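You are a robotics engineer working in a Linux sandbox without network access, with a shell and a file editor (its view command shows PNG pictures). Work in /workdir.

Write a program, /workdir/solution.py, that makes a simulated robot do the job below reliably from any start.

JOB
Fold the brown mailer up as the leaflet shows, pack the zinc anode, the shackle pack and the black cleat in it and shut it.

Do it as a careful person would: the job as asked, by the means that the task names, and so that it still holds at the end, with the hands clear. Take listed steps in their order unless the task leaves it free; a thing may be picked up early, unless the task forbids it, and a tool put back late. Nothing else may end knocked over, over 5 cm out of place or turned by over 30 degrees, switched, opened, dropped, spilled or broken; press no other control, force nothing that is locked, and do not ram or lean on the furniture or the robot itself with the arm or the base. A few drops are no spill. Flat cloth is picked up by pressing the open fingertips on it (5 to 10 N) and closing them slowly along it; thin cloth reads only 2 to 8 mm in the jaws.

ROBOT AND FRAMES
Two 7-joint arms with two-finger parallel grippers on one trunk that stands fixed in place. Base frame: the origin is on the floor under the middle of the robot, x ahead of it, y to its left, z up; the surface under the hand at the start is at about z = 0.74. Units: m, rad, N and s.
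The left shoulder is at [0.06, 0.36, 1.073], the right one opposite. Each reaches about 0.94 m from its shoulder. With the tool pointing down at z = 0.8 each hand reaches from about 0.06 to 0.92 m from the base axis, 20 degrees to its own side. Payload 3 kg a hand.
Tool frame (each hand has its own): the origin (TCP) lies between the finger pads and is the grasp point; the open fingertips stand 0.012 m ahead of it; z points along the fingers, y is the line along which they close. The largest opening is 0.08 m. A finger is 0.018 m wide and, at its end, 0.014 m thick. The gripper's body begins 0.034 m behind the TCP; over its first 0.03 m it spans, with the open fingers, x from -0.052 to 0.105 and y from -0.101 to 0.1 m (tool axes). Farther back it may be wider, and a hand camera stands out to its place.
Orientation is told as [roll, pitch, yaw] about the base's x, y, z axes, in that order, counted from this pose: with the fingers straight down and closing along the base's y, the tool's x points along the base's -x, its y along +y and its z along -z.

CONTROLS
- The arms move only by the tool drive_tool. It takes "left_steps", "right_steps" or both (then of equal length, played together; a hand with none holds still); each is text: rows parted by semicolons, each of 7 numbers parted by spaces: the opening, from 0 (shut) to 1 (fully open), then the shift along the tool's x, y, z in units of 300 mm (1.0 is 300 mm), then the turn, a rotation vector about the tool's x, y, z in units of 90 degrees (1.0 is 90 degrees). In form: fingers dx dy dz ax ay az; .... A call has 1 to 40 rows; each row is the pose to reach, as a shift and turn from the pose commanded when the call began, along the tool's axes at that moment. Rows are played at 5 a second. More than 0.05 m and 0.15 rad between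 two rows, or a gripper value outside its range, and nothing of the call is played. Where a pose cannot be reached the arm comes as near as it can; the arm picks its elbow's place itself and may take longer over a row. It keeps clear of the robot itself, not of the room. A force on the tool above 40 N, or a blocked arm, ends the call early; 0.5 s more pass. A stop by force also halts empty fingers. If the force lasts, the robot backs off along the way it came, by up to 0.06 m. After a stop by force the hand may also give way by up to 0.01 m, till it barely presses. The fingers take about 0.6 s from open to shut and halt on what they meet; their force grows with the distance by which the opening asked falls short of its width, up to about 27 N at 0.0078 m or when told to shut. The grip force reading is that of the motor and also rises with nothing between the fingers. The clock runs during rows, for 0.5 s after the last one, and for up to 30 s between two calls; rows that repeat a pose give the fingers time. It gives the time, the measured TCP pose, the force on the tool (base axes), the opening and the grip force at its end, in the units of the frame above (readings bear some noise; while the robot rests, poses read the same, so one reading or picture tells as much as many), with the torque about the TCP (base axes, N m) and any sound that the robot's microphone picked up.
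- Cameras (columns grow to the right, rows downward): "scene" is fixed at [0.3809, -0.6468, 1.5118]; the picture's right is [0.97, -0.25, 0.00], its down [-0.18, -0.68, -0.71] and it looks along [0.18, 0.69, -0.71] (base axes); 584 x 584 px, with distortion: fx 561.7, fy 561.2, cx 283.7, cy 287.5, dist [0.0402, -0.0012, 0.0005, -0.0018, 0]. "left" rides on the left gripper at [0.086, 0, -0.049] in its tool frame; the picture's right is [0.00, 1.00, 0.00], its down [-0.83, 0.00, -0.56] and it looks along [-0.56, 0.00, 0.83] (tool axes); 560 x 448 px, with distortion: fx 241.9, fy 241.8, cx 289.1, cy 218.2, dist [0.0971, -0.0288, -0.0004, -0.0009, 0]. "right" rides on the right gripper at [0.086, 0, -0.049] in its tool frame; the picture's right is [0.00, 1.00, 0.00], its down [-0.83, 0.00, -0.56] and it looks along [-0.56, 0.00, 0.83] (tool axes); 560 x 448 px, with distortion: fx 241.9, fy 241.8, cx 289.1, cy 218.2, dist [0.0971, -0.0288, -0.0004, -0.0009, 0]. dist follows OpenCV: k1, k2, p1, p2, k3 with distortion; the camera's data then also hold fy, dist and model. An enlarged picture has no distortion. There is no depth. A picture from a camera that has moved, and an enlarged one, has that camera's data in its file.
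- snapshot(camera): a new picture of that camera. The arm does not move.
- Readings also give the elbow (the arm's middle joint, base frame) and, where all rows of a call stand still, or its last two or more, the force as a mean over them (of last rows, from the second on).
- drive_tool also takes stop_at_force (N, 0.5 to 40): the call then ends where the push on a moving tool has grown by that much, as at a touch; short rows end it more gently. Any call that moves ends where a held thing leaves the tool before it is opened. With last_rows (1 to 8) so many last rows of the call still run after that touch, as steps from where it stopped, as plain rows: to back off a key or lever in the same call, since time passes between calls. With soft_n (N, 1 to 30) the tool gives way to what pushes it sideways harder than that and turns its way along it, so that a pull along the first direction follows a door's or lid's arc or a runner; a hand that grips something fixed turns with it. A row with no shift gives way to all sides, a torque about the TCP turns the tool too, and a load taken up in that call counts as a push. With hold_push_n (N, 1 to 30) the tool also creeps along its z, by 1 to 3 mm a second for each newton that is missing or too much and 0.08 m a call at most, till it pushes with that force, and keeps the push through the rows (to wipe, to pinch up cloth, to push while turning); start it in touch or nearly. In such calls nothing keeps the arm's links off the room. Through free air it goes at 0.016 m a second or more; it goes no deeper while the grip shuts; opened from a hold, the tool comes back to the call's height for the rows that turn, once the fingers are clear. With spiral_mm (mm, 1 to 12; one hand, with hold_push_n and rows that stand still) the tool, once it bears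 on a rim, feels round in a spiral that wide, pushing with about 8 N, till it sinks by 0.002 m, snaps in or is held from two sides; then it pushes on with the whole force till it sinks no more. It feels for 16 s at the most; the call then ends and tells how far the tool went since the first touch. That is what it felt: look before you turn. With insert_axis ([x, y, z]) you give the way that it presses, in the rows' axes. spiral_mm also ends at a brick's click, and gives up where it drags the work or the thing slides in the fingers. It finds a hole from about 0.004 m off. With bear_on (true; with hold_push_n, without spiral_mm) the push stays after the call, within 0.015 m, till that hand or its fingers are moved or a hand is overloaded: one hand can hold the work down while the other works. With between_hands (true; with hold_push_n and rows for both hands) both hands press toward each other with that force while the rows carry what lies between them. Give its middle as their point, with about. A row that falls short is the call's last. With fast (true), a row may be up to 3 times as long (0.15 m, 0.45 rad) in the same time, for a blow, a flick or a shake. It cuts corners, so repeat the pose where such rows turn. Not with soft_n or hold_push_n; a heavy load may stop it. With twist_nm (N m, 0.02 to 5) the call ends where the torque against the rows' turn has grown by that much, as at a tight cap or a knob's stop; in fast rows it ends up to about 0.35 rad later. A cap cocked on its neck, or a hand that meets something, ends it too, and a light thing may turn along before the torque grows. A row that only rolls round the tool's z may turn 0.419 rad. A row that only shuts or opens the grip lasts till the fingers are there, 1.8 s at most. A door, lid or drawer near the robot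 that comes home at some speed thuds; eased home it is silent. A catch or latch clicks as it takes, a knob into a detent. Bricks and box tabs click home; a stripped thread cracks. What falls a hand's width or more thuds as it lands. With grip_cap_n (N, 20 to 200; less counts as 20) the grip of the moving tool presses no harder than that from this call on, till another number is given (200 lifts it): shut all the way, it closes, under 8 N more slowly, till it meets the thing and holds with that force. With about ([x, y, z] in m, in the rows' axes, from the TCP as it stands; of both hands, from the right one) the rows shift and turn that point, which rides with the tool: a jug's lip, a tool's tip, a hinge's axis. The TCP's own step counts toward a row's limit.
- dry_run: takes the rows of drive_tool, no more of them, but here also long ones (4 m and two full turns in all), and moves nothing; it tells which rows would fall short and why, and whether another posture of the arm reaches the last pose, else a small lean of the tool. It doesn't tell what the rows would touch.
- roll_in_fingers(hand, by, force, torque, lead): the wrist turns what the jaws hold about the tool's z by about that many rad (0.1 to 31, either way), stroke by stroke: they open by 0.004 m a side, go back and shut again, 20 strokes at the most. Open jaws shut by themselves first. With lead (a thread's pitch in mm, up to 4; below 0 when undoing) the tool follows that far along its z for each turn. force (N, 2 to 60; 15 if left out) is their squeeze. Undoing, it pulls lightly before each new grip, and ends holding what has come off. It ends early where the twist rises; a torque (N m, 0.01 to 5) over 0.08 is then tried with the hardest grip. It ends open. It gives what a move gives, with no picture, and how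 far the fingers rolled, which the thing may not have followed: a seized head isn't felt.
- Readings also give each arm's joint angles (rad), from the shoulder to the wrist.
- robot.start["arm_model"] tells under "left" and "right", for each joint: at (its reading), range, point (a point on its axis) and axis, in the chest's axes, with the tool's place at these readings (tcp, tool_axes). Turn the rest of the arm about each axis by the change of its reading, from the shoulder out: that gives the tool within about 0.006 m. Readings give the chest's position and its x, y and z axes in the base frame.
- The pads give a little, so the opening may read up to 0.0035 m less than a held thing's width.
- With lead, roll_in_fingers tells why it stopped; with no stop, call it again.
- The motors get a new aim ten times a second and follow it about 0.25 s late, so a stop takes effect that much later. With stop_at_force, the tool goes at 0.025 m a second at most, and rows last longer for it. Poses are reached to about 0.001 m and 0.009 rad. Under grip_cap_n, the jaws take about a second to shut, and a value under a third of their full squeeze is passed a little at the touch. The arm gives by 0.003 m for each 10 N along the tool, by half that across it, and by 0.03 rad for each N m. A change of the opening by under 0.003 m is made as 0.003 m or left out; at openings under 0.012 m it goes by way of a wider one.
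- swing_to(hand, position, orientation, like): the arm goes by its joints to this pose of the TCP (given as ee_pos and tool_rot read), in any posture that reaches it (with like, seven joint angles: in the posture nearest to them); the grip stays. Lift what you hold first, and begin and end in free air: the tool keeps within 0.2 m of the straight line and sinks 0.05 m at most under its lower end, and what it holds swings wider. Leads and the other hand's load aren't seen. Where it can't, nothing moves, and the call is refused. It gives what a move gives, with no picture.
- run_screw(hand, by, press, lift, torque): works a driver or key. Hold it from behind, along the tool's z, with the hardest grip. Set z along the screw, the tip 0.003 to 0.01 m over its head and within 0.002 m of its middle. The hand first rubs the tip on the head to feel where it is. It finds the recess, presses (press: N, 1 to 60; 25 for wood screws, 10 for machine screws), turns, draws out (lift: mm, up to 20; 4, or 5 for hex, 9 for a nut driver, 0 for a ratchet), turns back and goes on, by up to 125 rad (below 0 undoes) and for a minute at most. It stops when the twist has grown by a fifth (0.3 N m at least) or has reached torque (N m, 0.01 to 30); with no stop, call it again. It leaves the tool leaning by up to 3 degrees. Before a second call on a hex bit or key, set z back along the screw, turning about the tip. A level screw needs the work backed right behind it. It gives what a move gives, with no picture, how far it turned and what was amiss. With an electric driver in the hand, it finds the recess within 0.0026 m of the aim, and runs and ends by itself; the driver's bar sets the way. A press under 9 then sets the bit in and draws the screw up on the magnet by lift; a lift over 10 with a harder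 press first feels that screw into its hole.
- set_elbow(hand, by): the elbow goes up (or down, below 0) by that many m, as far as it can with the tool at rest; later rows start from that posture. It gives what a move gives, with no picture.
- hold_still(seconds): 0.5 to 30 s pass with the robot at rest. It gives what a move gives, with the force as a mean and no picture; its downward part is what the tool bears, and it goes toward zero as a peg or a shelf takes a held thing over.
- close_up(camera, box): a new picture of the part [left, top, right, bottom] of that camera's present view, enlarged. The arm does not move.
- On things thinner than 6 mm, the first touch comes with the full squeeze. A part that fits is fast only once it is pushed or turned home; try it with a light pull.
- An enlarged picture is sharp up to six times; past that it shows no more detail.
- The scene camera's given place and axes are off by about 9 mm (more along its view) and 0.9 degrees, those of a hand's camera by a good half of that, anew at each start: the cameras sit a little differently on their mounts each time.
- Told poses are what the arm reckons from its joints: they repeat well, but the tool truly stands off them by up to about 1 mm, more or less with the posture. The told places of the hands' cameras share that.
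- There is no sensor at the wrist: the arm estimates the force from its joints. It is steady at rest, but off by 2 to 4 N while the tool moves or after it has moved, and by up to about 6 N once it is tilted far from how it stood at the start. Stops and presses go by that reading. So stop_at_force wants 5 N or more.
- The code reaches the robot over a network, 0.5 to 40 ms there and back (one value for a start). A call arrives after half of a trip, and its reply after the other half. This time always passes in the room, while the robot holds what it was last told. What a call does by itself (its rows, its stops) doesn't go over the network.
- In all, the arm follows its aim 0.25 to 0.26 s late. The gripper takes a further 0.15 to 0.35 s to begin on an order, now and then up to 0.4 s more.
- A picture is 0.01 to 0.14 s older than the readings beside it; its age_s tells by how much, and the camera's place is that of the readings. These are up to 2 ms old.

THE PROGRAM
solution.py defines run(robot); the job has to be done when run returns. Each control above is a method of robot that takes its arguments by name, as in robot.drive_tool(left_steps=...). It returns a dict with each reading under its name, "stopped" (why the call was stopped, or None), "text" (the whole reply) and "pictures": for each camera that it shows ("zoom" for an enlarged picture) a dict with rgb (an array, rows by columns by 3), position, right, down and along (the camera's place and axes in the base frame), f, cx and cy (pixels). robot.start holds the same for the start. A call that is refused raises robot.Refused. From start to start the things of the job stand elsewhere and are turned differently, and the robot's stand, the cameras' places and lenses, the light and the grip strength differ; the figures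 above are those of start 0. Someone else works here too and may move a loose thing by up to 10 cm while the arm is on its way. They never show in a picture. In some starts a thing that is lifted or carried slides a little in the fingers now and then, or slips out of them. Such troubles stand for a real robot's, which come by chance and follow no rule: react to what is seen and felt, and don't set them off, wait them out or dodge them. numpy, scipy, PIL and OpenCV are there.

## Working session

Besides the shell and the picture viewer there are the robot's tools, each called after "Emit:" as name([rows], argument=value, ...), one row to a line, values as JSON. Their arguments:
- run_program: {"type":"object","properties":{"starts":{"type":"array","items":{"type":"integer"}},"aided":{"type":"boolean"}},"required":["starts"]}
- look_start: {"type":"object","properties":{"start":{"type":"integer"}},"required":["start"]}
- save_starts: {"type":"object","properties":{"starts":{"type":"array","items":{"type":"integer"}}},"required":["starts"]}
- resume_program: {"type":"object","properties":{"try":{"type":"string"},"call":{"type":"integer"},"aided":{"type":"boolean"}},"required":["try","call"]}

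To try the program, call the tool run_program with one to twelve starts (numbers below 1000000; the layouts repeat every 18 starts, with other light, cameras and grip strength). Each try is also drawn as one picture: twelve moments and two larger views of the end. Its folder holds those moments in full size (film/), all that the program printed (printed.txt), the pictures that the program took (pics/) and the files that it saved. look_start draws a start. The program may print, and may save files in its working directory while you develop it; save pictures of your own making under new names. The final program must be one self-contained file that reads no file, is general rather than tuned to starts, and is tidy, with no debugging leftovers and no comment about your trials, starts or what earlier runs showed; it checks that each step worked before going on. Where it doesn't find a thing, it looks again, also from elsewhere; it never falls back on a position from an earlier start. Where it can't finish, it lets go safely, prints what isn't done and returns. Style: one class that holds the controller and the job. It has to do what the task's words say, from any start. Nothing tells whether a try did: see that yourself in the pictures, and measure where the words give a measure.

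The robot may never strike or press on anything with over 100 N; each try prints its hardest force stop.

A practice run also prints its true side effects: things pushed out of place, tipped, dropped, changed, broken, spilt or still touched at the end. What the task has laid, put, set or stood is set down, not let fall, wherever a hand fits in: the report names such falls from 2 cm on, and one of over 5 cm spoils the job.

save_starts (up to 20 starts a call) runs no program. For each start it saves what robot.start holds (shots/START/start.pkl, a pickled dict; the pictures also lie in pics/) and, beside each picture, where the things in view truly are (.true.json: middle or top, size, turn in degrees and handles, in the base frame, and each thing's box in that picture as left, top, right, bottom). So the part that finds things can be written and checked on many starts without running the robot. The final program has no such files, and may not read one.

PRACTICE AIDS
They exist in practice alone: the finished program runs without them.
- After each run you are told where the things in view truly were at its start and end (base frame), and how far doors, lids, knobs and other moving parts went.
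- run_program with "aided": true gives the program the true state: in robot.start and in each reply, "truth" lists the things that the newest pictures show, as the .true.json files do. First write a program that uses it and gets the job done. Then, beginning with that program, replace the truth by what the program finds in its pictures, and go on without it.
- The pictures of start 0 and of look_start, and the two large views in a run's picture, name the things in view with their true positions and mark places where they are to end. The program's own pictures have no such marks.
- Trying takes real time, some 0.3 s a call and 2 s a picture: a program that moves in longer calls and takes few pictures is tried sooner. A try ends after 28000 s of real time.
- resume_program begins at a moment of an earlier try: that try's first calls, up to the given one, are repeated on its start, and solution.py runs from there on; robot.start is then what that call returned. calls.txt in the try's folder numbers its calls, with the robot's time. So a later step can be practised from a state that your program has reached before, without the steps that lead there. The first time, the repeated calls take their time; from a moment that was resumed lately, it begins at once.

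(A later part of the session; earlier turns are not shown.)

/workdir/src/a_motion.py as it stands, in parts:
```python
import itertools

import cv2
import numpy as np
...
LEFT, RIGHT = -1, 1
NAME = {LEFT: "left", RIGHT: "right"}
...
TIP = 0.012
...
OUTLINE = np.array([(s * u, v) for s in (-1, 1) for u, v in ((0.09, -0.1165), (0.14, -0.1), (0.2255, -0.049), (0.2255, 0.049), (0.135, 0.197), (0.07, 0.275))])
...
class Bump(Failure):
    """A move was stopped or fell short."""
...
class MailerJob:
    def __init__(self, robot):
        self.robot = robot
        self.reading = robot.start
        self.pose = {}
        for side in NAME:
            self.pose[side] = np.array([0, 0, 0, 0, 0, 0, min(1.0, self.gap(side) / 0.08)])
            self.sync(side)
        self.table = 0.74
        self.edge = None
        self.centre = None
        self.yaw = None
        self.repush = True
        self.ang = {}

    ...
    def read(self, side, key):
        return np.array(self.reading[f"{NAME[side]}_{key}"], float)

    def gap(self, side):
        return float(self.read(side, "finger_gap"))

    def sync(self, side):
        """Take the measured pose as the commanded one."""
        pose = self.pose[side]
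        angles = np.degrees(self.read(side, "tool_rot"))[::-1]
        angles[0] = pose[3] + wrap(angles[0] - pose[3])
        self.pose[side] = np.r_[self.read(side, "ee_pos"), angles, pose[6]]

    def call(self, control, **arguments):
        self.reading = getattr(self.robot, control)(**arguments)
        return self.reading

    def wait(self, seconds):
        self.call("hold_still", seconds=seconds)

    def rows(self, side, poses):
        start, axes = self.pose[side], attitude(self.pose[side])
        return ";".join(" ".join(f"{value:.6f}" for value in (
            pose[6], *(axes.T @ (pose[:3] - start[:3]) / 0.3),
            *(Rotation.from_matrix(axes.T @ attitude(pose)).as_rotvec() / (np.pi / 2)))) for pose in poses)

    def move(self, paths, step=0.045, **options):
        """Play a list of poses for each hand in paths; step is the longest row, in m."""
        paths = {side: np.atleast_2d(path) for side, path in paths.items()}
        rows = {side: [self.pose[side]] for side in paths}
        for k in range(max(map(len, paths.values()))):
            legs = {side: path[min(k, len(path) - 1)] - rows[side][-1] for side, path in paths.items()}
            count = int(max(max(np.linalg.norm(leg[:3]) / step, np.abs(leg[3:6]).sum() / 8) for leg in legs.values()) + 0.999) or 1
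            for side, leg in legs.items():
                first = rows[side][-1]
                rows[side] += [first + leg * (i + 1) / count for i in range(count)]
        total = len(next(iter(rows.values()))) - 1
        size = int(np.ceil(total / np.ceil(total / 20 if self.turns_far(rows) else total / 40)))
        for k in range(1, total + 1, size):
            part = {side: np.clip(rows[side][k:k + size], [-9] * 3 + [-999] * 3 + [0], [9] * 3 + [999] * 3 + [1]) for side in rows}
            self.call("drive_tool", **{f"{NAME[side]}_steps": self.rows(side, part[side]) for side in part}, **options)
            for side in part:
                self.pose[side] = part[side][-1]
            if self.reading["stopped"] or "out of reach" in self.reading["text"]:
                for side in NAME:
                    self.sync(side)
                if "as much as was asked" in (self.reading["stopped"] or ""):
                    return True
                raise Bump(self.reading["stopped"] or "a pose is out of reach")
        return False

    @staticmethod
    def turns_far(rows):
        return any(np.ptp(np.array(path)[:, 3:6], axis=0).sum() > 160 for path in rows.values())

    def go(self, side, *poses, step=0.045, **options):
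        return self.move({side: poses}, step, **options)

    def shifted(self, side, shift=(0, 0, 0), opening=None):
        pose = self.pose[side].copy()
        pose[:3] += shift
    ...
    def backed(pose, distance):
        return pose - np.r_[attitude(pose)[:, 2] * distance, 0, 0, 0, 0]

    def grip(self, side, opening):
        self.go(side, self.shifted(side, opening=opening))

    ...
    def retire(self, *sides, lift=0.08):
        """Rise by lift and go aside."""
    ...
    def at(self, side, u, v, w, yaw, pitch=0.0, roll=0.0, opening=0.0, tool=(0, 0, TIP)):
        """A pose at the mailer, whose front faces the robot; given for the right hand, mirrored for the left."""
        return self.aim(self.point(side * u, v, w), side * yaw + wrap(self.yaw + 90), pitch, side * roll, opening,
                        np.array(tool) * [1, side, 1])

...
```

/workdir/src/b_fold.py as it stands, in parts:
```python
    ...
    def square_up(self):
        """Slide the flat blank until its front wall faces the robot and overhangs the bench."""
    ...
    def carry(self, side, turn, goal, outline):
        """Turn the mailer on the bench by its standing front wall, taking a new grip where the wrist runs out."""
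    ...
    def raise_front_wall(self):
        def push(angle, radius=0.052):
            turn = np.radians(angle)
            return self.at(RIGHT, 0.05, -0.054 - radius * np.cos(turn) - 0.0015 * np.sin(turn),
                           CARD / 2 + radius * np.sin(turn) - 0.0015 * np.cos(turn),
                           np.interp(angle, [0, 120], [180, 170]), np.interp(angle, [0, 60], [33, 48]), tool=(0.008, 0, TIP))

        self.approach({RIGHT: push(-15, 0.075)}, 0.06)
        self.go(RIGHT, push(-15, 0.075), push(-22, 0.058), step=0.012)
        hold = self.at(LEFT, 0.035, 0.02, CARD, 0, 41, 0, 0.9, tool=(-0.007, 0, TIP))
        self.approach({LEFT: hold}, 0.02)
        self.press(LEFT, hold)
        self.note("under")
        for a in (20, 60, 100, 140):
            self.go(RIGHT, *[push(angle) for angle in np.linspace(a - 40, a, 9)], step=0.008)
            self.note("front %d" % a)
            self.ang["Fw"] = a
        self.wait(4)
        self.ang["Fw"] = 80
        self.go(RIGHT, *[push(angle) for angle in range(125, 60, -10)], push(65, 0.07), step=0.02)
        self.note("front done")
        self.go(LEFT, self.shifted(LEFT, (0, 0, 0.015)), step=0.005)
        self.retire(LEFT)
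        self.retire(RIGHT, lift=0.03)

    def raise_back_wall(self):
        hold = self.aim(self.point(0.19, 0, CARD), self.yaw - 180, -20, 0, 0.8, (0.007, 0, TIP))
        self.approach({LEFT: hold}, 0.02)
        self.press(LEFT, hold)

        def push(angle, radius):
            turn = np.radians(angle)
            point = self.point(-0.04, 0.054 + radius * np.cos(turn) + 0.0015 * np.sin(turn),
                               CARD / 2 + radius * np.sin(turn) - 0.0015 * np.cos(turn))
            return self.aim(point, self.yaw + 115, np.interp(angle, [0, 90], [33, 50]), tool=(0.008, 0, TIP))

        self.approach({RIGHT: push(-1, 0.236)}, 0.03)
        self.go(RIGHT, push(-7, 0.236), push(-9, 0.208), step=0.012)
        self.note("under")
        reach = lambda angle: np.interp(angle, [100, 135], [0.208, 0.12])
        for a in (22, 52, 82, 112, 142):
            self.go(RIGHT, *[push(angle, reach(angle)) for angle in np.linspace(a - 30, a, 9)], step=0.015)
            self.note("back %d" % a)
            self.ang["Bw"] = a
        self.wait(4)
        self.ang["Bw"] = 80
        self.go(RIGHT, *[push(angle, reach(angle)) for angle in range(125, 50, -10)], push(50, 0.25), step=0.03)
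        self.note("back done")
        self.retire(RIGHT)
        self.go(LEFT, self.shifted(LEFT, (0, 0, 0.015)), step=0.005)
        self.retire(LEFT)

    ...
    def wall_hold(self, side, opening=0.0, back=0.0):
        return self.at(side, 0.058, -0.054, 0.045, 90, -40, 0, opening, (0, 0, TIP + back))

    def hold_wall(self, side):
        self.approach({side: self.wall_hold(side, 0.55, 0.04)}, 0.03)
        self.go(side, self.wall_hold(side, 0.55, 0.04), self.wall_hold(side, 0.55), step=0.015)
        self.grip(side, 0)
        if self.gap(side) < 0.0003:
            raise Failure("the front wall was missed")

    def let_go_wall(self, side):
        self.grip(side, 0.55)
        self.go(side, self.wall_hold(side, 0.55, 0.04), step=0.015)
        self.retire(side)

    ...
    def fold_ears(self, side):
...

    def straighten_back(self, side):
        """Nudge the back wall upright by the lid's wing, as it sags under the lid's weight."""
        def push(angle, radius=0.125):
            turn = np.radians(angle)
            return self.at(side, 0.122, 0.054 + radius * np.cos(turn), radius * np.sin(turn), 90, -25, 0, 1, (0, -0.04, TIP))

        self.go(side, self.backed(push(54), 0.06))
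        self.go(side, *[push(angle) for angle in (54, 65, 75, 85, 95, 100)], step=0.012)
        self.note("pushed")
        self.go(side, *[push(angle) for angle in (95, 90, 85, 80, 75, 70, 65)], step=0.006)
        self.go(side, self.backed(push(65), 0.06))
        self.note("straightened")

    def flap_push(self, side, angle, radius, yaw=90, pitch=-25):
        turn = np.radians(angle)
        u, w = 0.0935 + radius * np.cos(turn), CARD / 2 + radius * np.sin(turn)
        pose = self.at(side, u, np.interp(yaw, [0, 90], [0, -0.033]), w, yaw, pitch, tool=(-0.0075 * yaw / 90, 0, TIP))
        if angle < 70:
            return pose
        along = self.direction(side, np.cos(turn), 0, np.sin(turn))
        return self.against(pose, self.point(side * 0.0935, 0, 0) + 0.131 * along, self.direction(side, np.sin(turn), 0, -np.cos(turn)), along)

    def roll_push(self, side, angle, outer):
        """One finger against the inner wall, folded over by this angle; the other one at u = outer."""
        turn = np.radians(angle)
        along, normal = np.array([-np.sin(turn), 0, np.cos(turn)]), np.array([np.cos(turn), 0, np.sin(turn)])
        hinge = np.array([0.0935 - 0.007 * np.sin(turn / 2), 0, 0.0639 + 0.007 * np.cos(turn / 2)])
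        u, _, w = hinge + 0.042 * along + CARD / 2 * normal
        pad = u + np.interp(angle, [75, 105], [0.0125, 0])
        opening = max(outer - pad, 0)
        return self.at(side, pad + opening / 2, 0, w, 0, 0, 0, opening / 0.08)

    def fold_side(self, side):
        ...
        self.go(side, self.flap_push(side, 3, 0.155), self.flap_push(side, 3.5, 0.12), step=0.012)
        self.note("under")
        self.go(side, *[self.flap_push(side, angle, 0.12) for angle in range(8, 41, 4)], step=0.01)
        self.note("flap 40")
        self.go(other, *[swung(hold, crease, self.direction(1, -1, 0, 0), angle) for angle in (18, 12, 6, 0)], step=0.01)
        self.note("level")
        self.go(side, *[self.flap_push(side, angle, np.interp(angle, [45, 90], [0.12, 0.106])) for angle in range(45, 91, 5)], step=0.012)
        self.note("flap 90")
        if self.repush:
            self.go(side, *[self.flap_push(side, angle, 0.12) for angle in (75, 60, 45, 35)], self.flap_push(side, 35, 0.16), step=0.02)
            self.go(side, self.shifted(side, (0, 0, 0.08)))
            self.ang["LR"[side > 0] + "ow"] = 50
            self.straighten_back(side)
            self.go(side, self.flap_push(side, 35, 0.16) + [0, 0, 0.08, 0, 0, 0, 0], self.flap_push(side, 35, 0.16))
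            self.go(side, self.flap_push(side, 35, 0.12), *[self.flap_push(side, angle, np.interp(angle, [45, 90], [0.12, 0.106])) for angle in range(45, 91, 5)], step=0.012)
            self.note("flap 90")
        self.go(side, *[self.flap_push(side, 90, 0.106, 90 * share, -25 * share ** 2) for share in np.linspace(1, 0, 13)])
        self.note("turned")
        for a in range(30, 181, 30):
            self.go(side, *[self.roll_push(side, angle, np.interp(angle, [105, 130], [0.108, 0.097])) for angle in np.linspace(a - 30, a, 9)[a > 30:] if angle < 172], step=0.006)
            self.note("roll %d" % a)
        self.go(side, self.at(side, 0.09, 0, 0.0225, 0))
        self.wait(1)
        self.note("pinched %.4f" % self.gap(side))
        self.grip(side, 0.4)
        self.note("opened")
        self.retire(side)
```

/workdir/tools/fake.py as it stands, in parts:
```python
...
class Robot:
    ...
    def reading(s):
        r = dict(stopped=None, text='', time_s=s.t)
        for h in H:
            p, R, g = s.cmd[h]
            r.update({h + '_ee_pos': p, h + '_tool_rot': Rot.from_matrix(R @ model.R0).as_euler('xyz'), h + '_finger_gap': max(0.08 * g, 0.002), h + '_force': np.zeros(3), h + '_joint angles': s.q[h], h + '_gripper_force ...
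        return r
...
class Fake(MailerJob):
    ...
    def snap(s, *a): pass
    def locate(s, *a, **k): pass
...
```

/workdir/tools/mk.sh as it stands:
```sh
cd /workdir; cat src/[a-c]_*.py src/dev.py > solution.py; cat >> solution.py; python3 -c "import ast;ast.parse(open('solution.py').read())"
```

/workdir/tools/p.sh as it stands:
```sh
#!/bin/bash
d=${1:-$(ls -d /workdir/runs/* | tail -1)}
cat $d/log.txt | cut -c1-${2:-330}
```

```bash
cd /workdir; python3 - <<'E'
s=open('src/b_fold.py').read()
old=s[s.index("    def straighten_back("):s.index("    def flap_push")]
new='''    def lid_prop(self, side, angle):
        """Open jaws round the tuck's corner, the rear finger holding the back wall at this angle."""
        turn = np.radians(angle)
        return self.at(side, 0.062, 0.055 + 0.187 * np.cos(turn), 0.187 * np.sin(turn), 90, -35, 0, 1, (0, -0.04, TIP))

'''
s=s.replace(old,new)
old=s[s.index("        if self.repush:"):s.index("        self.go(side, *[self.flap_push(side, 90, 0.106, 90 * share")]
s=s.replace(old,'')
old=s[s.index("        for a in range(30, 181, 30):"):]
new='''        self.roll(side, 0, 130)
        self.note("rolled")
        self.finish_side(side)

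    def roll(self, side, first, last):
        self.go(side, *[self.roll_push(side, angle, np.interp(angle, [105, 130], [0.108, 0.097]))
                        for angle in np.arange(first, last + 1, 5)], step=0.006)

    def finish_side(self, side):
        other = -side
        self.grip(other, 0.55)
        self.go(other, self.wall_hold(other, 0.55, 0.05), self.backed(self.lid_prop(other, 60), 0.06))
        self.note("let go")
        self.go(other, *[self.lid_prop(other, angle) for angle in (60, 70, 80, 88, 94)], step=0.015)
        self.ang["Bw"] = 90
        self.note("propped")
        for a in (140, 150, 160, 170):
            self.roll(side, a - 5, a)
            self.note("roll %d" % a)
        self.go(side, self.at(side, 0.09, -0.012, 0.0225, 0))
        self.wait(1)
        self.note("pinched %.4f" % self.gap(side))
        self.snap(NAME[side])
        self.grip(side, 0.4)
        self.note("opened")
        self.go(other, self.lid_prop(other, 70), self.backed(self.lid_prop(other, 70), 0.06), step=0.02)
        self.retire(side, other)
'''
s=s.replace(old,new)
s=s.replace("return self.at(side, pad + opening / 2, 0, w, 0, 0, 0, opening / 0.08)","return self.at(side, pad + opening / 2, np.interp(angle, [0, 60], [0, -0.012]), w, 0, 0, 0, opening / 0.08)")
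open('src/b_fold.py','w').write(s)
s=open('src/a_motion.py').read()
s=s.replace("        self.repush = True\n","        self.slipped = False\n")
old=s[s.index("        total = len(next(iter(rows.values()))) - 1"):s.index("    @staticmethod\n    def turns_far")]
new='''        total = len(next(iter(rows.values()))) - 1
        size = int(np.ceil(total / np.ceil(total / 20 if self.turns_far(rows) else total / 40)))
        done = 0
        while done < total:
            part = {side: np.clip(rows[side][done + 1:done + 1 + size], [-9] * 3 + [-999] * 3 + [0], [9] * 3 + [999] * 3 + [1]) for side in rows}
            self.call("drive_tool", **{f"{NAME[side]}_steps": self.rows(side, part[side]) for side in part}, **options)
            reason = self.reading["stopped"] or ""
            played = int(re.search(r"row (\\d+)", reason).group(1)) if "left the tool" in reason else len(part[side])
            done += played
            for side in part:
                self.pose[side] = part[side][played - 1]
            if reason or "out of reach" in self.reading["text"]:
                for side in NAME:
                    self.sync(side)
                if "as much as was asked" in reason:
                    return True
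                if "left the tool" not in reason:
                    raise Bump(reason or "a pose is out of reach")
                self.slipped = True
                return self.move({side: rows[side][done:] for side in rows}, step, **options)
        return False

'''
s=s.replace(old,new).replace("import itertools\n","import itertools\nimport re\n")
s=s.replace('''            played = int(re.search(r"row (\\d+)", reason).group(1)) if "left the tool" in reason else len(part[side])
''','''            played = int(re.search(r"row (\\d+)", reason).group(1)) if "left the tool" in reason else min(size, total - done)
''')
open('src/a_motion.py','w').write(s)
E
cat > /tmp/t6.py <<'E'
import sys; sys.path.insert(0,'/workdir/tools')
from fake import *
for side,lane in ((RIGHT,0),(LEFT,0.05),(LEFT,-0.02),(RIGHT,0.05)):
    print('==',side,lane)
    d=Fake(0.375,lane); d.centre=np.array([0.54,lane]); d.yaw=-90; d.ang=dict(Fw=90,Bw=70,RFe=85,LFe=85,RBe=80,LBe=80); d.robot.quiet=True; S='LR'[side>0]
    d.retire(LEFT,RIGHT); d.hold_wall(-side); d.robot.lim=0.006
    def note(t):
        if t=='rolled': d.robot.quiet=False; d.ang.update({S+'ow':90,S+'wt':70,S+'iw':70})
    d.note=note
    d.fold_side(side)
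E
python3 /tmp/t6.py
cat > /tmp/job.py <<'E'
def job(d):
    d.edge, d.lane = 0.41, 0.0
    d.centre, d.yaw = np.array([0.54, -0.001]), -90
    d.pose[RIGHT][6] = 0; d.pose[LEFT][6] = 0
    d.roll(LEFT, 0, 130); d.note('rolled')
    d.finish_side(LEFT)
    d.snap('scene'); d.note('end')
E
bash tools/mk.sh < /tmp/job.py
```

```text
== 1 0
#20 finish_side>roll (2 rows): r.body-Rwt 5@1, r.body-Riw 5@1
#21 finish_side>roll (2 rows): r.body-Row 4@1, r.body-Rwt 2@1, r.body-Riw 2@1
#22 fold_side>finish_side (1 rows): r.body-Row 3@0, r.body-Rwt 1@0, r.body-Riw 1@0
#24 finish_side>grip (1 rows): r.body-Row 3@0, r.body-Rwt 1@0, r.body-Riw 1@0
== -1 0.05
#20 finish_side>roll (2 rows): l.body-Lwt 5@1, l.body-Liw 5@1
#21 finish_side>roll (2 rows): l.body-Low 4@1, l.body-Lwt 2@1, l.body-Liw 2@1
#22 fold_side>finish_side (1 rows): l.body-Low 3@0, l.body-Lwt 1@0, l.body-Liw 1@0
#24 finish_side>grip (1 rows): l.body-Low 3@0, l.body-Lwt 1@0, l.body-Liw 1@0
== -1 -0.02
#20 finish_side>roll (2 rows): l.body-Lwt 5@1, l.body-Liw 5@1
#21 finish_side>roll (2 rows): l.body-Low 4@1, l.body-Lwt 2@1, l.body-Liw 2@1
#22 fold_side>finish_side (1 rows): l.body-Low 3@0, l.body-Lwt 1@0, l.body-Liw 1@0
#24 finish_side>grip (1 rows): l.body-Low 3@0, l.body-Lwt 1@0, l.body-Liw 1@0
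== 1 0.05
#20 finish_side>roll (2 rows): r.body-Rwt 5@1, r.body-Riw 5@1
#21 finish_side>roll (2 rows): r.body-Row 4@1, r.body-Rwt 2@1, r.body-Riw 2@1
#22 fold_side>finish_side (1 rows): r.body-Row 3@0, r.body-Rwt 1@0, r.body-Riw 1@0
#24 finish_side>grip (1 rows): r.body-Row 3@0, r.body-Rwt 1@0, r.body-Riw 1@0
```

Emit:
resume_program(try="039_start16", call=159, aided=true)

```text
start 16: the program ran to its end; ended at 392 s after 16 calls; force stops 0; side effects: none; picture: runs/040_start16/film.png
truly, at the start (base frame, m): brown mailer middle [0.592, -0.08, 0.741], turned 120.0 degrees; zinc anode middle [0.696, 0.234, 0.748], turned -20.0 degrees; brown mailer inside top [0.589, -0.082, 0.743], turned 120.0 degrees; shackle pack middle [0.526, -0.354, 0.748], turned -173.0 degrees; black cleat middle [0.597, 0.279, 0.748], turned 119.0 degrees; brown mailer right front ear middle [0.608, 0.061, 0.741], turned to -0.0 degrees (shut 90.0, open 0.0); red pouring cup middle [0.755, 0.398, 0.77], turned -90.0 degrees; brown mailer right inner wall middle [0.496, 0.089, 0.741], turned to 0.0 degrees (shut 90.0, open 0.0); brown mailer right wall top middle [0.513, 0.059, 0.741], turned to 0.0 degrees (shut 90.0, open 0.0); brown mailer left outer wall middle [0.654, -0.188, 0.741], turned to -0.0 degrees (shut 90.0, open 0.0); brown mailer left wall top middle [0.671, -0.219, 0.741], turned to 0.0 degrees (shut 90.0, open 0.0); brown mailer left back ear middle [0.576, -0.22, 0.741], turned to 0.0 degrees (shut 90.0, open 0.0); wing nut middle [0.615, 0.43, 0.751], turned -90.0 degrees; brown mailer left inner wall middle [0.688, -0.248, 0.741], turned to 0.0 degrees (shut 90.0, open 0.0); wing nut middle [0.675, 0.43, 0.751], turned -75.0 degrees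; brown mailer right outer wall middle [0.53, 0.029, 0.741], turned to -0.0 degrees (shut 90.0, open 0.0)
truly, at the end (base frame, m): brown mailer middle [0.442, 0.091, 0.794], turned -105.0 degrees; zinc anode middle [0.696, 0.237, 0.748], turned -20.0 degrees; shackle pack middle [0.526, -0.354, 0.748], turned -173.0 degrees; black cleat middle [0.597, 0.279, 0.748], turned 119.0 degrees; brown mailer left front ear middle [0.488, 0.174, 0.839], turned to 85.3 degrees (shut 90.0, open 0.0); brown mailer left wall top middle [0.526, 0.206, 0.808], turned to 31.0 degrees (shut 90.0, open 0.0); brown mailer left outer wall middle [0.494, 0.194, 0.8], turned to 52.1 degrees (shut 90.0, open 0.0); brown mailer left inner wall middle [0.535, 0.175, 0.813], turned to 68.6 degrees (shut 90.0, open 0.0); brown mailer front wall middle [0.454, 0.088, 0.861], turned to 76.4 degrees (shut 90.0, open 0.0); green fin core middle [0.524, 0.459, 0.749], turned -90.0 degrees; brown mailer right inner wall middle [0.394, -0.097, 0.795], turned to 0.9 degrees (shut 90.0, open 0.0); brown mailer right wall top middle [0.401, -0.063, 0.794], turned to 1.0 degrees (shut 90.0, open 0.0); brown mailer left lid wing middle [0.595, 0.159, 0.743], turned to 2.6 degrees (shut 90.0, open 0.0); brown mailer right outer wall middle [0.41, -0.029, 0.794], turned to 0.9 degrees (shut 90.0, open 0.0); brown mailer back wall middle [0.486, 0.079, 0.742], turned to 74.8 degrees (shut 90.0, open 0.0); glass cloth middle [0.575, -0.586, 0.757], its own corners [[0.65, -0.536, 0.743], [0.616, -0.656, 0.741], [0.642, -0.696, 0.758], [0.441, -0.526, 0.742]], 33% lying open
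truly, parts that move: brown mailer right front ear turns from 90 (shut) to 0 (open) degrees: -0 at the start, -1.5 to 148.5 on the way, 85.2 at the end; brown mailer right inner wall turns from 90 (shut) to 0 (open) degrees: 0 at the start, 0 to 0.9 on the way, 0.9 at the end; brown mailer right wall top turns from 90 (shut) to 0 (open) degrees: 0 at the start, -0.2 to 1 on the way, 1 at the end; brown mailer left outer wall turns from 90 (shut) to 0 (open) degrees: -0 at the start, -0 to 90.4 on the way, 52.1 at the end; brown mailer left wall top turns from 90 (shut) to 0 (open) degrees: 0 at the start, 0 to 58.8 on the way, 31 at the end; brown mailer left back ear turns from 90 (shut) to 0 (open) degrees: 0 at the start, -0.7 to 140.9 on the way, 80.8 at the end; brown mailer left inner wall turns from 90 (shut) to 0 (open) degrees: 0 at the start, 0 to 122.8 on the way, 68.6 at the end; brown mailer right outer wall turns from 90 (shut) to 0 (open) degrees: -0 at the start, -0 to 0.9 on the way, 0.9 at the end
```

```bash
cd /workdir; bash tools/p.sh
```

```text
#1 rolled t368 Bw=72 Fw=90 LBe=93 LFe=89 Liw=72 Llidwg=3 Low=89 Lwt=56 RBe=79 RFe=85 | d(-1 0 0) 1 t0 | l(0 -0 3) r(-3 -2 1)
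#3 let go t372 Bw=72 Fw=77 LBe=89 LFe=89 Liw=81 Llidwg=3 Low=88 Lwt=52 | d(3 -1 0) 0 t0 | l(-1 -1 2) r(-3 -2 -1)
#4 propped t376 Bw=92 Fw=76 LBe=89 LFe=89 Liw=78 Llidwg=3 Low=87 Lwt=54 lid=3 | d(1 -2 0) 0 t0 | l(-2 0 1) r(-1 1 -0)
#5 roll 140 t377 Bw=91 Fw=76 LBe=89 LFe=89 Liw=83 Llidwg=3 Low=88 Lwt=59 lid=3 | d(1 -3 0) -1 t0 | l(-0 -1 1) r(-1 0 -0)
#6 roll 150 t378 Bw=91 Fw=76 LBe=89 LFe=89 Liw=93 Llidwg=3 Low=89 Lwt=56 lid=2 | d(-0 -3 0) -1 t0 | l(-1 -1 4) r(-1 1 -1)
#7 roll 160 t380 Bw=91 Fw=76 LBe=90 LFe=89 Liw=104 Llidwg=3 Low=89 Lwt=53 lid=2 | d(-1 -3 0) -1 t0 | l(-3 -1 4) r(-1 0 -1)
#8 !! stopped in row 2 (left hand): the held thing left the tool; the commanded pose is now the measured one  
#9 roll 170 t382 Bw=91 Fw=77 LBe=90 LFe=89 Liw=112 Llidwg=4 Low=90 Lwt=53 | d(-2 -6 0) -3 t0 | l(-3 0 5) r(-1 1 -1)
#11 pinched 0.0086 t385 Bw=91 Fw=78 LBe=90 LFe=90 Liw=122 Llidwg=3 Low=90 Lwt=57 lid=2 | d(-0 -2 1) 0 t0 | l(-2 2 6) r(-0 0 -1)
#13 opened t387 Bw=91 Fw=79 LBe=90 LFe=91 Liw=101 Llidwg=4 Low=90 Lwt=55 lid=-2 | d(-9 -10 0) -4 t0 | l(-1 1 1) r(-1 0 -1)
#16 end t392 Fw=76 LBe=81 LFe=85 Liw=69 Llidwg=3 Low=52 Lwt=31 | d(-92 -98 53) -15 t75 | l(-1 -1 1) r(-2 0 -0)
```

```bash
cd /workdir; cat > /tmp/job.py <<'E'
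def job(d):
    d.edge, d.lane = 0.41, 0.0
    d.centre, d.yaw = np.array([0.54, -0.001]), -90
    d.pose[RIGHT][6] = 1; d.pose[LEFT][6] = 0
    d.go(LEFT, d.at(LEFT, 0.09, -0.012, 0.0225, 0, opening=0.17)); d.note('open %.4f' % d.gap(LEFT))
    for w in (0.020, 0.018, 0.016, 0.014, 0.012):
        d.go(LEFT, d.at(LEFT, 0.09, -0.012, w, 0, opening=0.17), step=0.001); d.note('w %.3f %.4f' % (w, d.read(LEFT, 'ee_pos')[2] - 0.752))
    d.snap('left')
    d.wait(3); d.note('wait')
    for k in range(2):
        d.grip(LEFT, 0); d.note('shut %.4f' % d.gap(LEFT))
        d.grip(LEFT, 0.25); d.note('open')
    d.snap('left')
E
bash tools/mk.sh < /tmp/job.py
```

```text
(no output)
```

Emit:
resume_program(try="040_start16", call=170, aided=true)

```text
start 16: the program ran to its end; ended at 400 s after 13 calls; force stops 0; side effects: parcel flap is still touched; parcel left inner is still touched; parcel left roll is still touched; picture: runs/041_start16/film.png
truly, at the start (base frame, m): brown mailer middle [0.592, -0.08, 0.741], turned 120.0 degrees; zinc anode middle [0.696, 0.234, 0.748], turned -20.0 degrees; brown mailer inside top [0.589, -0.082, 0.743], turned 120.0 degrees; shackle pack middle [0.526, -0.354, 0.748], turned -173.0 degrees; black cleat middle [0.597, 0.279, 0.748], turned 119.0 degrees; brown mailer right front ear middle [0.608, 0.061, 0.741], turned to -0.0 degrees (shut 90.0, open 0.0); red pouring cup middle [0.755, 0.398, 0.77], turned -90.0 degrees; brown mailer right inner wall middle [0.496, 0.089, 0.741], turned to 0.0 degrees (shut 90.0, open 0.0); brown mailer right wall top middle [0.513, 0.059, 0.741], turned to 0.0 degrees (shut 90.0, open 0.0); brown mailer left outer wall middle [0.654, -0.188, 0.741], turned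 to -0.0 degrees (shut 90.0, open 0.0); brown mailer left wall top middle [0.671, -0.219, 0.741], turned to 0.0 degrees (shut 90.0, open 0.0); brown mailer left back ear middle [0.576, -0.22, 0.741], turned to 0.0 degrees (shut 90.0, open 0.0); wing nut middle [0.615, 0.43, 0.751], turned -90.0 degrees; brown mailer left inner wall middle [0.688, -0.248, 0.741], turned to 0.0 degrees (shut 90.0, open 0.0); wing nut middle [0.675, 0.43, 0.751], turned -75.0 degrees; brown mailer right outer wall middle [0.53, 0.029, 0.741], turned to -0.0 degrees (shut 90.0, open 0.0)
truly, at the end (base frame, m): brown mailer middle [0.539, -0.003, 0.741], turned -91.0 degrees; zinc anode middle [0.696, 0.237, 0.748], turned -20.0 degrees; brown mailer inside top [0.543, -0.003, 0.743], turned -91.0 degrees; shackle pack middle [0.526, -0.354, 0.748], turned -173.0 degrees; black cleat middle [0.597, 0.279, 0.748], turned 119.0 degrees; brown mailer left outer wall middle [0.54, 0.091, 0.773], turned to 90.3 degrees (shut 90.0, open 0.0); brown mailer left inner wall middle [0.54, 0.08, 0.777], turned to 112.6 degrees (shut 90.0, open 0.0); brown mailer left front ear middle [0.504, 0.088, 0.775], turned to 89.9 degrees (shut 90.0, open 0.0); brown mailer left wall top middle [0.54, 0.087, 0.806], turned to 59.6 degrees (shut 90.0, open 0.0); brown mailer left back ear middle [0.569, 0.087, 0.771], turned to 89.8 degrees (shut 90.0, open 0.0); brown mailer tuck flap middle [0.58, -0.003, 0.937], turned to 1.5 degrees (shut 90.0, open 0.0); brown mailer right lid wing middle [0.586, -0.108, 0.857], turned to -1.3 degrees (shut 90.0, open 0.0); brown mailer left lid wing middle [0.587, 0.102, 0.857], turned to 2.6 degrees (shut 90.0, open 0.0); brown mailer front wall middle [0.48, -0.002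, 0.772], turned to 80.7 degrees (shut 90.0, open 0.0); brown mailer back wall middle [0.592, -0.003, 0.773], turned to 91.4 degrees (shut 90.0, open 0.0); brown mailer lid middle [0.587, -0.003, 0.857], turned to 3.1 degrees (shut 90.0, open 0.0)
truly, parts that move: brown mailer right front ear turns from 90 (shut) to 0 (open) degrees: -0 at the start, -0 to 85.2 on the way, 84.8 at the end; brown mailer right inner wall turns from 90 (shut) to 0 (open) degrees: 0 at the start, 0 to 0.1 on the way, 0.1 at the end; brown mailer right wall top turns from 90 (shut) to 0 (open) degrees: 0 at the start, -0.2 to 0 on the way, -0.1 at the end; brown mailer left outer wall turns from 90 (shut) to 0 (open) degrees: -0 at the start, -0 to 90.4 on the way, 90.3 at the end; brown mailer left wall top turns from 90 (shut) to 0 (open) degrees: 0 at the start, 0 to 63.1 on the way, 59.6 at the end; brown mailer left back ear turns from 90 (shut) to 0 (open) degrees: 0 at the start, 0 to 92.8 on the way, 89.8 at the end; brown mailer left inner wall turns from 90 (shut) to 0 (open) degrees: 0 at the start, 0 to 122.8 on the way, 112.6 at the end; brown mailer right outer wall turns from 90 (shut) to 0 (open) degrees: -0 at the start, -0 to 0.3 on the way, 0 at the end
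```

```bash
cd /workdir; bash tools/p.sh
```

```text
#1 open 0.0155 t386 Bw=91 Fw=79 LBe=90 Liw=118 Llidwg=4 Low=90 Lwt=53 RBe=78 RFe=85 tuck=2 | d(-1 -7 0) -3 t0 | l(-3 -0 7) r(-1 -1 -2)
#2 w 0.020 0.0232 t388 Bw=91 Fw=79 LBe=90 Liw=118 Llidwg=4 Low=90 Lwt=54 RBe=78 RFe=85 tuck=2 | d(-1 -7 0) -3 t0 | l(-6 0 13) r(-1 -0 -2)
#3 w 0.018 0.0230 t388 Bw=91 Fw=80 LBe=90 Liw=117 Llidwg=4 Low=90 Lwt=55 RBe=78 RFe=85 tuck=2 | d(-1 -7 1) -3 t0 | l(-8 1 18) r(-1 -0 -2)
#4 w 0.016 0.0229 t389 Bw=91 Fw=80 LBe=90 Liw=116 Llidwg=4 Low=90 Lwt=56 RBe=78 RFe=85 tuck=2 | d(-1 -7 1) -3 t0 | l(-8 3 20) r(-1 -0 -2)
#5 w 0.014 0.0228 t390 Bw=91 Fw=80 LBe=90 Liw=116 Llidwg=4 Low=90 Lwt=56 RBe=78 RFe=85 tuck=2 | d(-1 -7 1) -3 t0 | l(-10 4 25) r(-1 -0 -2)
#6 w 0.012 0.0227 t391 Bw=91 Fw=80 LBe=90 Liw=115 Llidwg=3 Low=90 Lwt=58 RBe=78 RFe=85 tuck=2 | d(-1 -6 1) -3 t0 | l(-9 4 29) r(-1 -0 -2)
#8 wait t395 Bw=91 Fw=81 LFe=90 Liw=111 Llidwg=3 Low=90 Lwt=62 RBe=78 RFe=85 tuck=2 | d(-1 -6 1) -3 t1 | l(-8 4 29) r(-1 -0 -2)
#9 shut 0.0090 t396 Bw=91 Fw=81 LFe=90 Liw=117 Llidwg=3 Low=90 Lwt=63 lid=2 RBe=78 RFe=85 tuck=2 | d(3 -3 3) -1 t2 | l(-4 4 29) r(-1 -0 -2)
#10 open t398 Bw=91 Fw=81 LFe=89 Liw=112 Llidwg=3 Low=90 Lwt=57 lid=2 RBe=78 RFe=85 tuck=2 | d(-0 -2 0) -1 t0 | l(-2 -1 2) r(-3 1 -0)
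#11 shut 0.0086 t399 Bw=91 Fw=81 LFe=90 Liw=120 Llidwg=3 Low=90 Lwt=60 lid=3 RBe=78 RFe=85 tuck=2 | d(2 -2 1) -1 t0 | l(-2 0 2) r(-2 1 -0)
#12 open t400 Bw=91 Fw=81 LFe=90 Liw=113 Llidwg=3 Low=90 Lwt=60 lid=3 RBe=78 RFe=85 tuck=2 | d(2 -1 0) -1 t0 | l(-1 0 3) r(-2 1 -0)
```

```bash
cd /workdir; python3 - <<'E'
s=open('src/b_fold.py').read()
s=s.replace("for a in (20, 60, 100, 140):","for a in (25, 65, 105, 145):")
s=s.replace('''            self.ang["Fw"] = a
        self.wait(4)''','''            self.ang["Fw"] = a
        self.wait(14)
        self.note("held")''')
s=s.replace('''            self.ang["Bw"] = a
        self.wait(4)''','''            self.ang["Bw"] = a
        self.wait(12)
        self.note("held")''')
s=s.replace('''        self.go(side, self.at(side, 0.09, -0.012, 0.0225, 0))
        self.wait(1)
        self.note("pinched %.4f" % self.gap(side))
        self.snap(NAME[side])
        self.grip(side, 0.4)
        self.note("opened")
        self.go(other, self.lid_prop(other, 70), self.backed(self.lid_prop(other, 70), 0.06), step=0.02)
        self.retire(side, other)
''','''        for w in (0.020, 0.017, 0.014, 0.012):
            self.go(side, self.at(side, 0.089, -0.012, w, 0, opening=0.17), step=0.001)
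            self.note("w %.3f" % w)
        self.grip(side, 0)
        self.note("pinched %.4f" % self.gap(side))
        self.snap(NAME[side])
        self.grip(side, 0.4)
        self.note("opened")
''')
open('src/b_fold.py','w').write(s)
E
cat > /tmp/job.py <<'E'
def job(d):
    d.edge, d.lane = 0.41, 0.0
    d.retire(LEFT, RIGHT)
    d.locate()
    d.square_up()
    d.raise_front_wall()
    d.locate()
    d.carry(LEFT, 160, np.array([max(0.262, d.edge - 0.13) + 0.281, d.lane]), OUTLINE[[2, 3, 4, 5, 8, 9, 10, 11]])
    d.locate()
    d.raise_back_wall()
    d.locate()
    d.carry(RIGHT, -160, np.array([0.54, 0.0]), OUTLINE[[2, 3, 8, 9]])
    d.locate()
    d.hold_wall(LEFT); d.note('held')
    d.fold_ears(RIGHT)
    d.let_go_wall(LEFT)
    d.hold_wall(RIGHT); d.note('held')
    d.fold_ears(LEFT)
    d.fold_side(LEFT)
E
bash tools/mk.sh < /tmp/job.py
```

```text
(no output)
```

Emit:
run_program(starts=[16], aided=true)

```text
start 16: the program ran to its end; ended at 383 s after 165 calls; force stops 0; side effects: parcel flap is still touched; parcel left side is still touched; parcel left inner is still touched; picture: runs/042_start16/film.png
truly, at the start (base frame, m): brown mailer middle [0.592, -0.08, 0.741], turned 120.0 degrees; zinc anode middle [0.696, 0.234, 0.748], turned -20.0 degrees; brown mailer inside top [0.589, -0.082, 0.743], turned 120.0 degrees; shackle pack middle [0.526, -0.354, 0.748], turned -173.0 degrees; black cleat middle [0.597, 0.279, 0.748], turned 119.0 degrees; brown mailer right front ear middle [0.608, 0.061, 0.741], turned to -0.0 degrees (shut 90.0, open 0.0); red pouring cup middle [0.755, 0.398, 0.77], turned -90.0 degrees; brown mailer right inner wall middle [0.496, 0.089, 0.741], turned to 0.0 degrees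 (shut 90.0, open 0.0); brown mailer right wall top middle [0.513, 0.059, 0.741], turned to 0.0 degrees (shut 90.0, open 0.0); brown mailer left outer wall middle [0.654, -0.188, 0.741], turned to -0.0 degrees (shut 90.0, open 0.0); brown mailer left wall top middle [0.671, -0.219, 0.741], turned to 0.0 degrees (shut 90.0, open 0.0); brown mailer left back ear middle [0.576, -0.22, 0.741], turned to 0.0 degrees (shut 90.0, open 0.0); wing nut middle [0.615, 0.43, 0.751], turned -90.0 degrees; brown mailer left inner wall middle [0.688, -0.248, 0.741], turned to 0.0 degrees (shut 90.0, open 0.0); wing nut middle [0.675, 0.43, 0.751], turned -75.0 degrees; brown mailer right outer wall middle [0.53, 0.029, 0.741], turned to -0.0 degrees (shut 90.0, open 0.0)
truly, at the end (base frame, m): brown mailer middle [0.528, 0.008, 0.741], turned -96.0 degrees; zinc anode middle [0.696, 0.238, 0.748], turned -20.0 degrees; brown mailer inside top [0.532, 0.008, 0.743], turned -96.0 degrees; shackle pack middle [0.526, -0.354, 0.748], turned -173.0 degrees; black cleat middle [0.597, 0.279, 0.748], turned 119.0 degrees; brown mailer left inner wall middle [0.536, 0.082, 0.783], turned to 112.8 degrees (shut 90.0, open 0.0); brown mailer left outer wall middle [0.538, 0.101, 0.773], turned to 89.5 degrees (shut 90.0, open 0.0); brown mailer left front ear middle [0.505, 0.102, 0.774], turned to 89.4 degrees (shut 90.0, open 0.0); brown mailer left wall top middle [0.538, 0.099, 0.807], turned to 38.7 degrees (shut 90.0, open 0.0); brown mailer left back ear middle [0.577, 0.094, 0.777], turned to 89.3 degrees (shut 90.0, open 0.0); brown mailer tuck flap middle [0.587, 0.002, 0.934], turned to 2.1 degrees (shut 90.0, open 0.0); brown mailer front wall middle [0.471, 0.015, 0.773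], turned to 84.3 degrees (shut 90.0, open 0.0); brown mailer right lid wing middle [0.582, -0.104, 0.855], turned to 0.2 degrees (shut 90.0, open 0.0); brown mailer back wall middle [0.59, 0.001, 0.772], turned to 74.4 degrees (shut 90.0, open 0.0); brown mailer left lid wing middle [0.606, 0.105, 0.855], turned to 0.2 degrees (shut 90.0, open 0.0); brown mailer lid middle [0.594, 0.001, 0.854], turned to 20.2 degrees (shut 90.0, open 0.0)
truly, parts that move: brown mailer right front ear turns from 90 (shut) to 0 (open) degrees: -0 at the start, -11.6 to 148.6 on the way, 85.5 at the end; brown mailer right inner wall turns from 90 (shut) to 0 (open) degrees: 0 at the start, 0 to 3 on the way, 0.1 at the end; brown mailer right wall top turns from 90 (shut) to 0 (open) degrees: 0 at the start, -0.3 to 2.9 on the way, -0.2 at the end; brown mailer left outer wall turns from 90 (shut) to 0 (open) degrees: -0 at the start, -0 to 90.5 on the way, 89.5 at the end; brown mailer left wall top turns from 90 (shut) to 0 (open) degrees: 0 at the start, 0 to 54.9 on the way, 38.7 at the end; brown mailer left back ear turns from 90 (shut) to 0 (open) degrees: 0 at the start, -6.9 to 142.1 on the way, 89.3 at the end; brown mailer left inner wall turns from 90 (shut) to 0 (open) degrees: 0 at the start, 0 to 123.5 on the way, 112.8 at the end; brown mailer right outer wall turns from 90 (shut) to 0 (open) degrees: -0 at the start, -0.1 to 2.6 on the way, 0.4 at the end
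```

```bash
cd /workdir; bash tools/p.sh | grep -v " ear [0-9]"
```

```text
#2 located t3  |  | l(-1 0 0) r(-1 -1 0)
#10 located t24  | d(-0 -0 1) -0 t0 | l(-1 0 0) r(-1 1 -0)
#18 located t45  | d(-0 -2 1) -1 t0 | l(-0 1 1) r(-1 0 -1)
#25 under t62  | d(0 0 0) 0 t0 | l(-5 4 18) r(-3 -0 -1)
#26 front 25 t64 Bw=2 Fw=23 | d(1 2 3) 0 t2 | l(-4 3 19) r(-3 -2 -7)
#27 front 65 t67 Fw=60 | d(1 2 2) 0 t1 | l(-2 3 18) r(-6 -4 -5)
#28 front 105 t69 Fw=102 | d(1 3 0) 0 t0 | l(-1 2 16) r(-7 -1 -2)
#29 front 145 t71 Fw=139 LFe=-7 RFe=-7 | d(1 3 0) 0 t0 | l(-0 2 15) r(-12 -6 9)
#30 held t86 Fw=140 LFe=-12 RFe=-12 | d(1 3 0) 0 t0 | l(0 2 15) r(-10 -4 7)
#31 front done t88 Fw=84 | d(1 3 0) 0 t0 | l(0 2 14) r(-2 -1 -2)
#35 located t95  | d(1 3 1) 0 t0 | l(-1 2 3) r(-2 1 0)
#42 carried t113 Fw=84 | d(-0 -0 1) 0 t0 | l(-1 1 0) r(-0 0 0)
#49 carried t127 Fw=84 | d(0 -0 1) -0 t0 | l(-0 1 2) r(-1 0 -0)
#51 located t130  | d(0 -0 1) -0 t0 | l(-0 -1 -1) r(-1 1 -2)
#58 under t143 Fw=84 | d(2 -5 1) 1 t0 | l(-1 0 14) r(-7 0 -1)
#59 back 22 t145 Bw=12 Fw=84 lid=11 Riw=2 Row=3 Rwt=2 tuck=4 | d(2 -5 16) 1 t7 | l(-0 0 14) r(-4 -0 -2)
#60 back 52 t148 Bw=38 lid=12 Riw=3 Row=2 Rwt=3 tuck=3 | d(2 -6 21) 1 t8 | l(-0 0 14) r(-4 -0 -3)
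#61 back 82 t150 Bw=74 lid=11 Riw=2 Rwt=2 tuck=3 | d(2 -6 15) 1 t6 | l(-1 0 15) r(-5 -2 -2)
#62 back 112 t153 Bw=107 lid=7 tuck=2 | d(1 -6 1) 1 t0 | l(-0 -0 14) r(-3 1 2)
#63 back 142 t155 Bw=138 Fw=84 LBe=-3 lid=13 RBe=-3 | d(1 -6 0) 1 t0 | l(-0 -0 14) r(-5 1 4)
#64 held t168 Bw=140 Fw=84 LBe=-7 lid=10 RBe=-7 | d(1 -6 1) 2 t0 | l(-0 -0 14) r(-3 2 3)
#65 back done t172 Bw=81 Fw=84 | d(1 -6 1) 2 t0 | l(-0 0 14) r(-1 -2 -1)
#69 located t179  | d(1 -5 0) 2 t0 | l(-2 0 -0) r(-2 1 0)
#76 carried t196 Bw=74 Fw=84 | d(1 -1 0) 0 t0 | l(-2 -0 1) r(-1 -0 -2)
#83 carried t211 Bw=72 Fw=84 | d(1 -0 0) -1 t0 | l(-1 1 1) r(-2 -1 -1)
#85 located t214  | d(1 -0 0) -1 t0 | l(-2 0 1) r(-0 1 -0)
#89 held t220 Bw=71 Fw=90 | d(-1 0 1) -0 t0 | l(-1 -0 0) r(-1 0 1)
#93 behind t226 Fw=90 RBe=6 | d(-1 0 1) -0 t0 | l(-2 0 2) r(-0 -2 -2)
#101 ear done t247 Fw=90 RBe=81 | d(-1 0 1) -0 t0 | l(-0 -0 1) r(-3 -0 0)
#103 behind t252 Bw=70 Fw=90 RBe=81 | d(-1 0 1) -0 t0 | l(-2 -0 1) r(-2 0 -0)
#111 ear done t267 Fw=90 RBe=81 RFe=86 | d(-1 0 1) -0 t0 | l(-0 0 -0) r(-2 -0 -1)
#119 held t284 Bw=71 Fw=90 RBe=81 RFe=86 | d(-1 0 1) -0 t0 | l(-0 0 1) r(-3 -2 -1)
#123 behind t290 Fw=90 LBe=6 RBe=81 RFe=86 | d(-1 -1 1) 1 t0 | l(0 1 1) r(-2 -0 -1)
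#131 ear done t310 Fw=90 LBe=82 RBe=80 RFe=86 | d(-1 0 1) -0 t0 | l(-1 2 0) r(-3 -1 -1)
#133 behind t316 Bw=70 Fw=90 LBe=82 LFe=2 RBe=80 RFe=86 | d(-1 0 1) -0 t0 | l(-2 2 1) r(-2 -1 -0)
#141 ear done t330 Fw=90 LBe=82 LFe=86 RBe=80 RFe=86 | d(-1 0 1) 1 t0 | l(0 1 2) r(-2 -2 -1)
#143 tilted t335 Bw=71 Fw=90 LBe=82 LFe=86 RBe=80 RFe=86 | d(-1 5 22) 1 t23 | l(0 1 0) r(-3 -1 -0)
#146 under t342 Bw=71 Fw=91 LFe=86 RBe=80 RFe=86 | d(2 5 23) 1 t23 | l(-1 7 0) r(-4 -8 -0)
#147 flap 40 t345 Bw=70 Fw=92 LBe=82 LFe=86 Liw=12 Low=24 Lwt=14 RBe=80 RFe=86 | d(0 4 22) 1 t22 | l(0 2 1) r(-3 -2 -2)
#148 level t347 Bw=70 Fw=88 LBe=82 LFe=86 Liw=7 Low=35 Lwt=9 RBe=80 RFe=86 | d(2 6 2) -2 t1 | l(-4 -1 -1) r(2 -1 4)
#149 flap 90 t349 Fw=90 LBe=88 LFe=89 Liw=6 Low=85 Lwt=8 RBe=80 RFe=86 | d(-1 0 1) -0 t0 | l(-1 0 0) r(-1 -1 -0)
#150 turned t355 Fw=90 LBe=88 LFe=89 Liw=4 Low=86 Lwt=6 RBe=80 RFe=86 | d(0 0 1) -0 t0 | l(0 1 0) r(-2 -1 0)
#151 rolled t361 Bw=71 Fw=90 LBe=94 LFe=90 Liw=75 Low=90 Lwt=54 RBe=80 RFe=86 | d(-1 0 1) -0 t0 | l(-0 0 4) r(-2 -0 -2)
#153 let go t364 Bw=71 Fw=85 LBe=92 LFe=89 Liw=77 Low=89 Lwt=53 | d(-1 -1 0) -0 t0 | l(-3 -0 3) r(-4 0 -1)
#154 propped t368 Bw=71 Fw=85 LBe=90 LFe=89 Liw=89 Low=89 Lwt=49 lid=14 | d(2 -17 6) -11 t6 | l(-3 0 1) r(2 -2 1)
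#155 roll 140 t369 Bw=71 Fw=85 LBe=90 LFe=89 Liw=100 Low=89 Lwt=45 lid=14 | d(2 -19 4) -12 t4 | l(-1 0 7) r(0 -2 -2)
#156 roll 150 t370 Bw=71 Fw=85 LBe=89 LFe=89 Liw=108 Low=89 Lwt=42 lid=18 tuck=2 | d(1 -20 2) -12 t1 | l(1 -1 11) r(1 -1 -2)
#157 roll 160 t372 Bw=72 Fw=85 LBe=89 LFe=90 Liw=115 Low=90 Lwt=40 lid=18 tuck=2 | d(-2 -21 0) -12 t0 | l(-2 3 6) r(1 -1 -1)
#158 roll 170 t373 Bw=72 Fw=85 LBe=89 LFe=90 Liw=118 Low=90 Lwt=42 lid=22 tuck=2 | d(-1 -15 0) -8 t0 | l(-4 -2 12) r(1 -1 -0)
#159 w 0.020 t375 Bw=72 Fw=84 LBe=90 LFe=90 Liw=118 Low=90 Lwt=48 lid=22 tuck=2 | d(-1 -14 0) -8 t0 | l(-3 2 18) r(1 -1 -1)
#160 w 0.017 t376 Bw=73 Fw=84 LBe=90 LFe=90 Liw=117 Low=90 Lwt=49 lid=22 tuck=2 | d(-1 -14 0) -8 t0 | l(-6 4 25) r(1 -1 -0)
#161 w 0.014 t377 Bw=73 Fw=84 LBe=90 LFe=90 Liw=117 Low=90 Lwt=50 lid=22 tuck=2 | d(-1 -14 0) -8 t0 | l(-9 6 32) r(1 -1 -1)
#162 w 0.012 t378 Bw=73 Fw=84 LBe=90 LFe=90 Liw=117 Low=90 Lwt=52 lid=21 tuck=2 | d(-1 -14 0) -7 t0 | l(-9 6 35) r(1 -1 -1)
#163 pinched 0.0104 t380 Bw=74 Fw=84 LBe=90 LFe=90 Liw=124 Low=90 Lwt=55 lid=22 tuck=2 | d(1 -12 0) -6 t0 | l(-9 7 30) r(0 -1 -0)
#165 opened t383 Bw=74 Fw=84 LBe=89 LFe=89 Liw=113 Low=90 Lwt=39 lid=20 tuck=2 | d(-9 -12 0) -6 t0 | l(-2 1 4) r(-1 -1 -1)
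```

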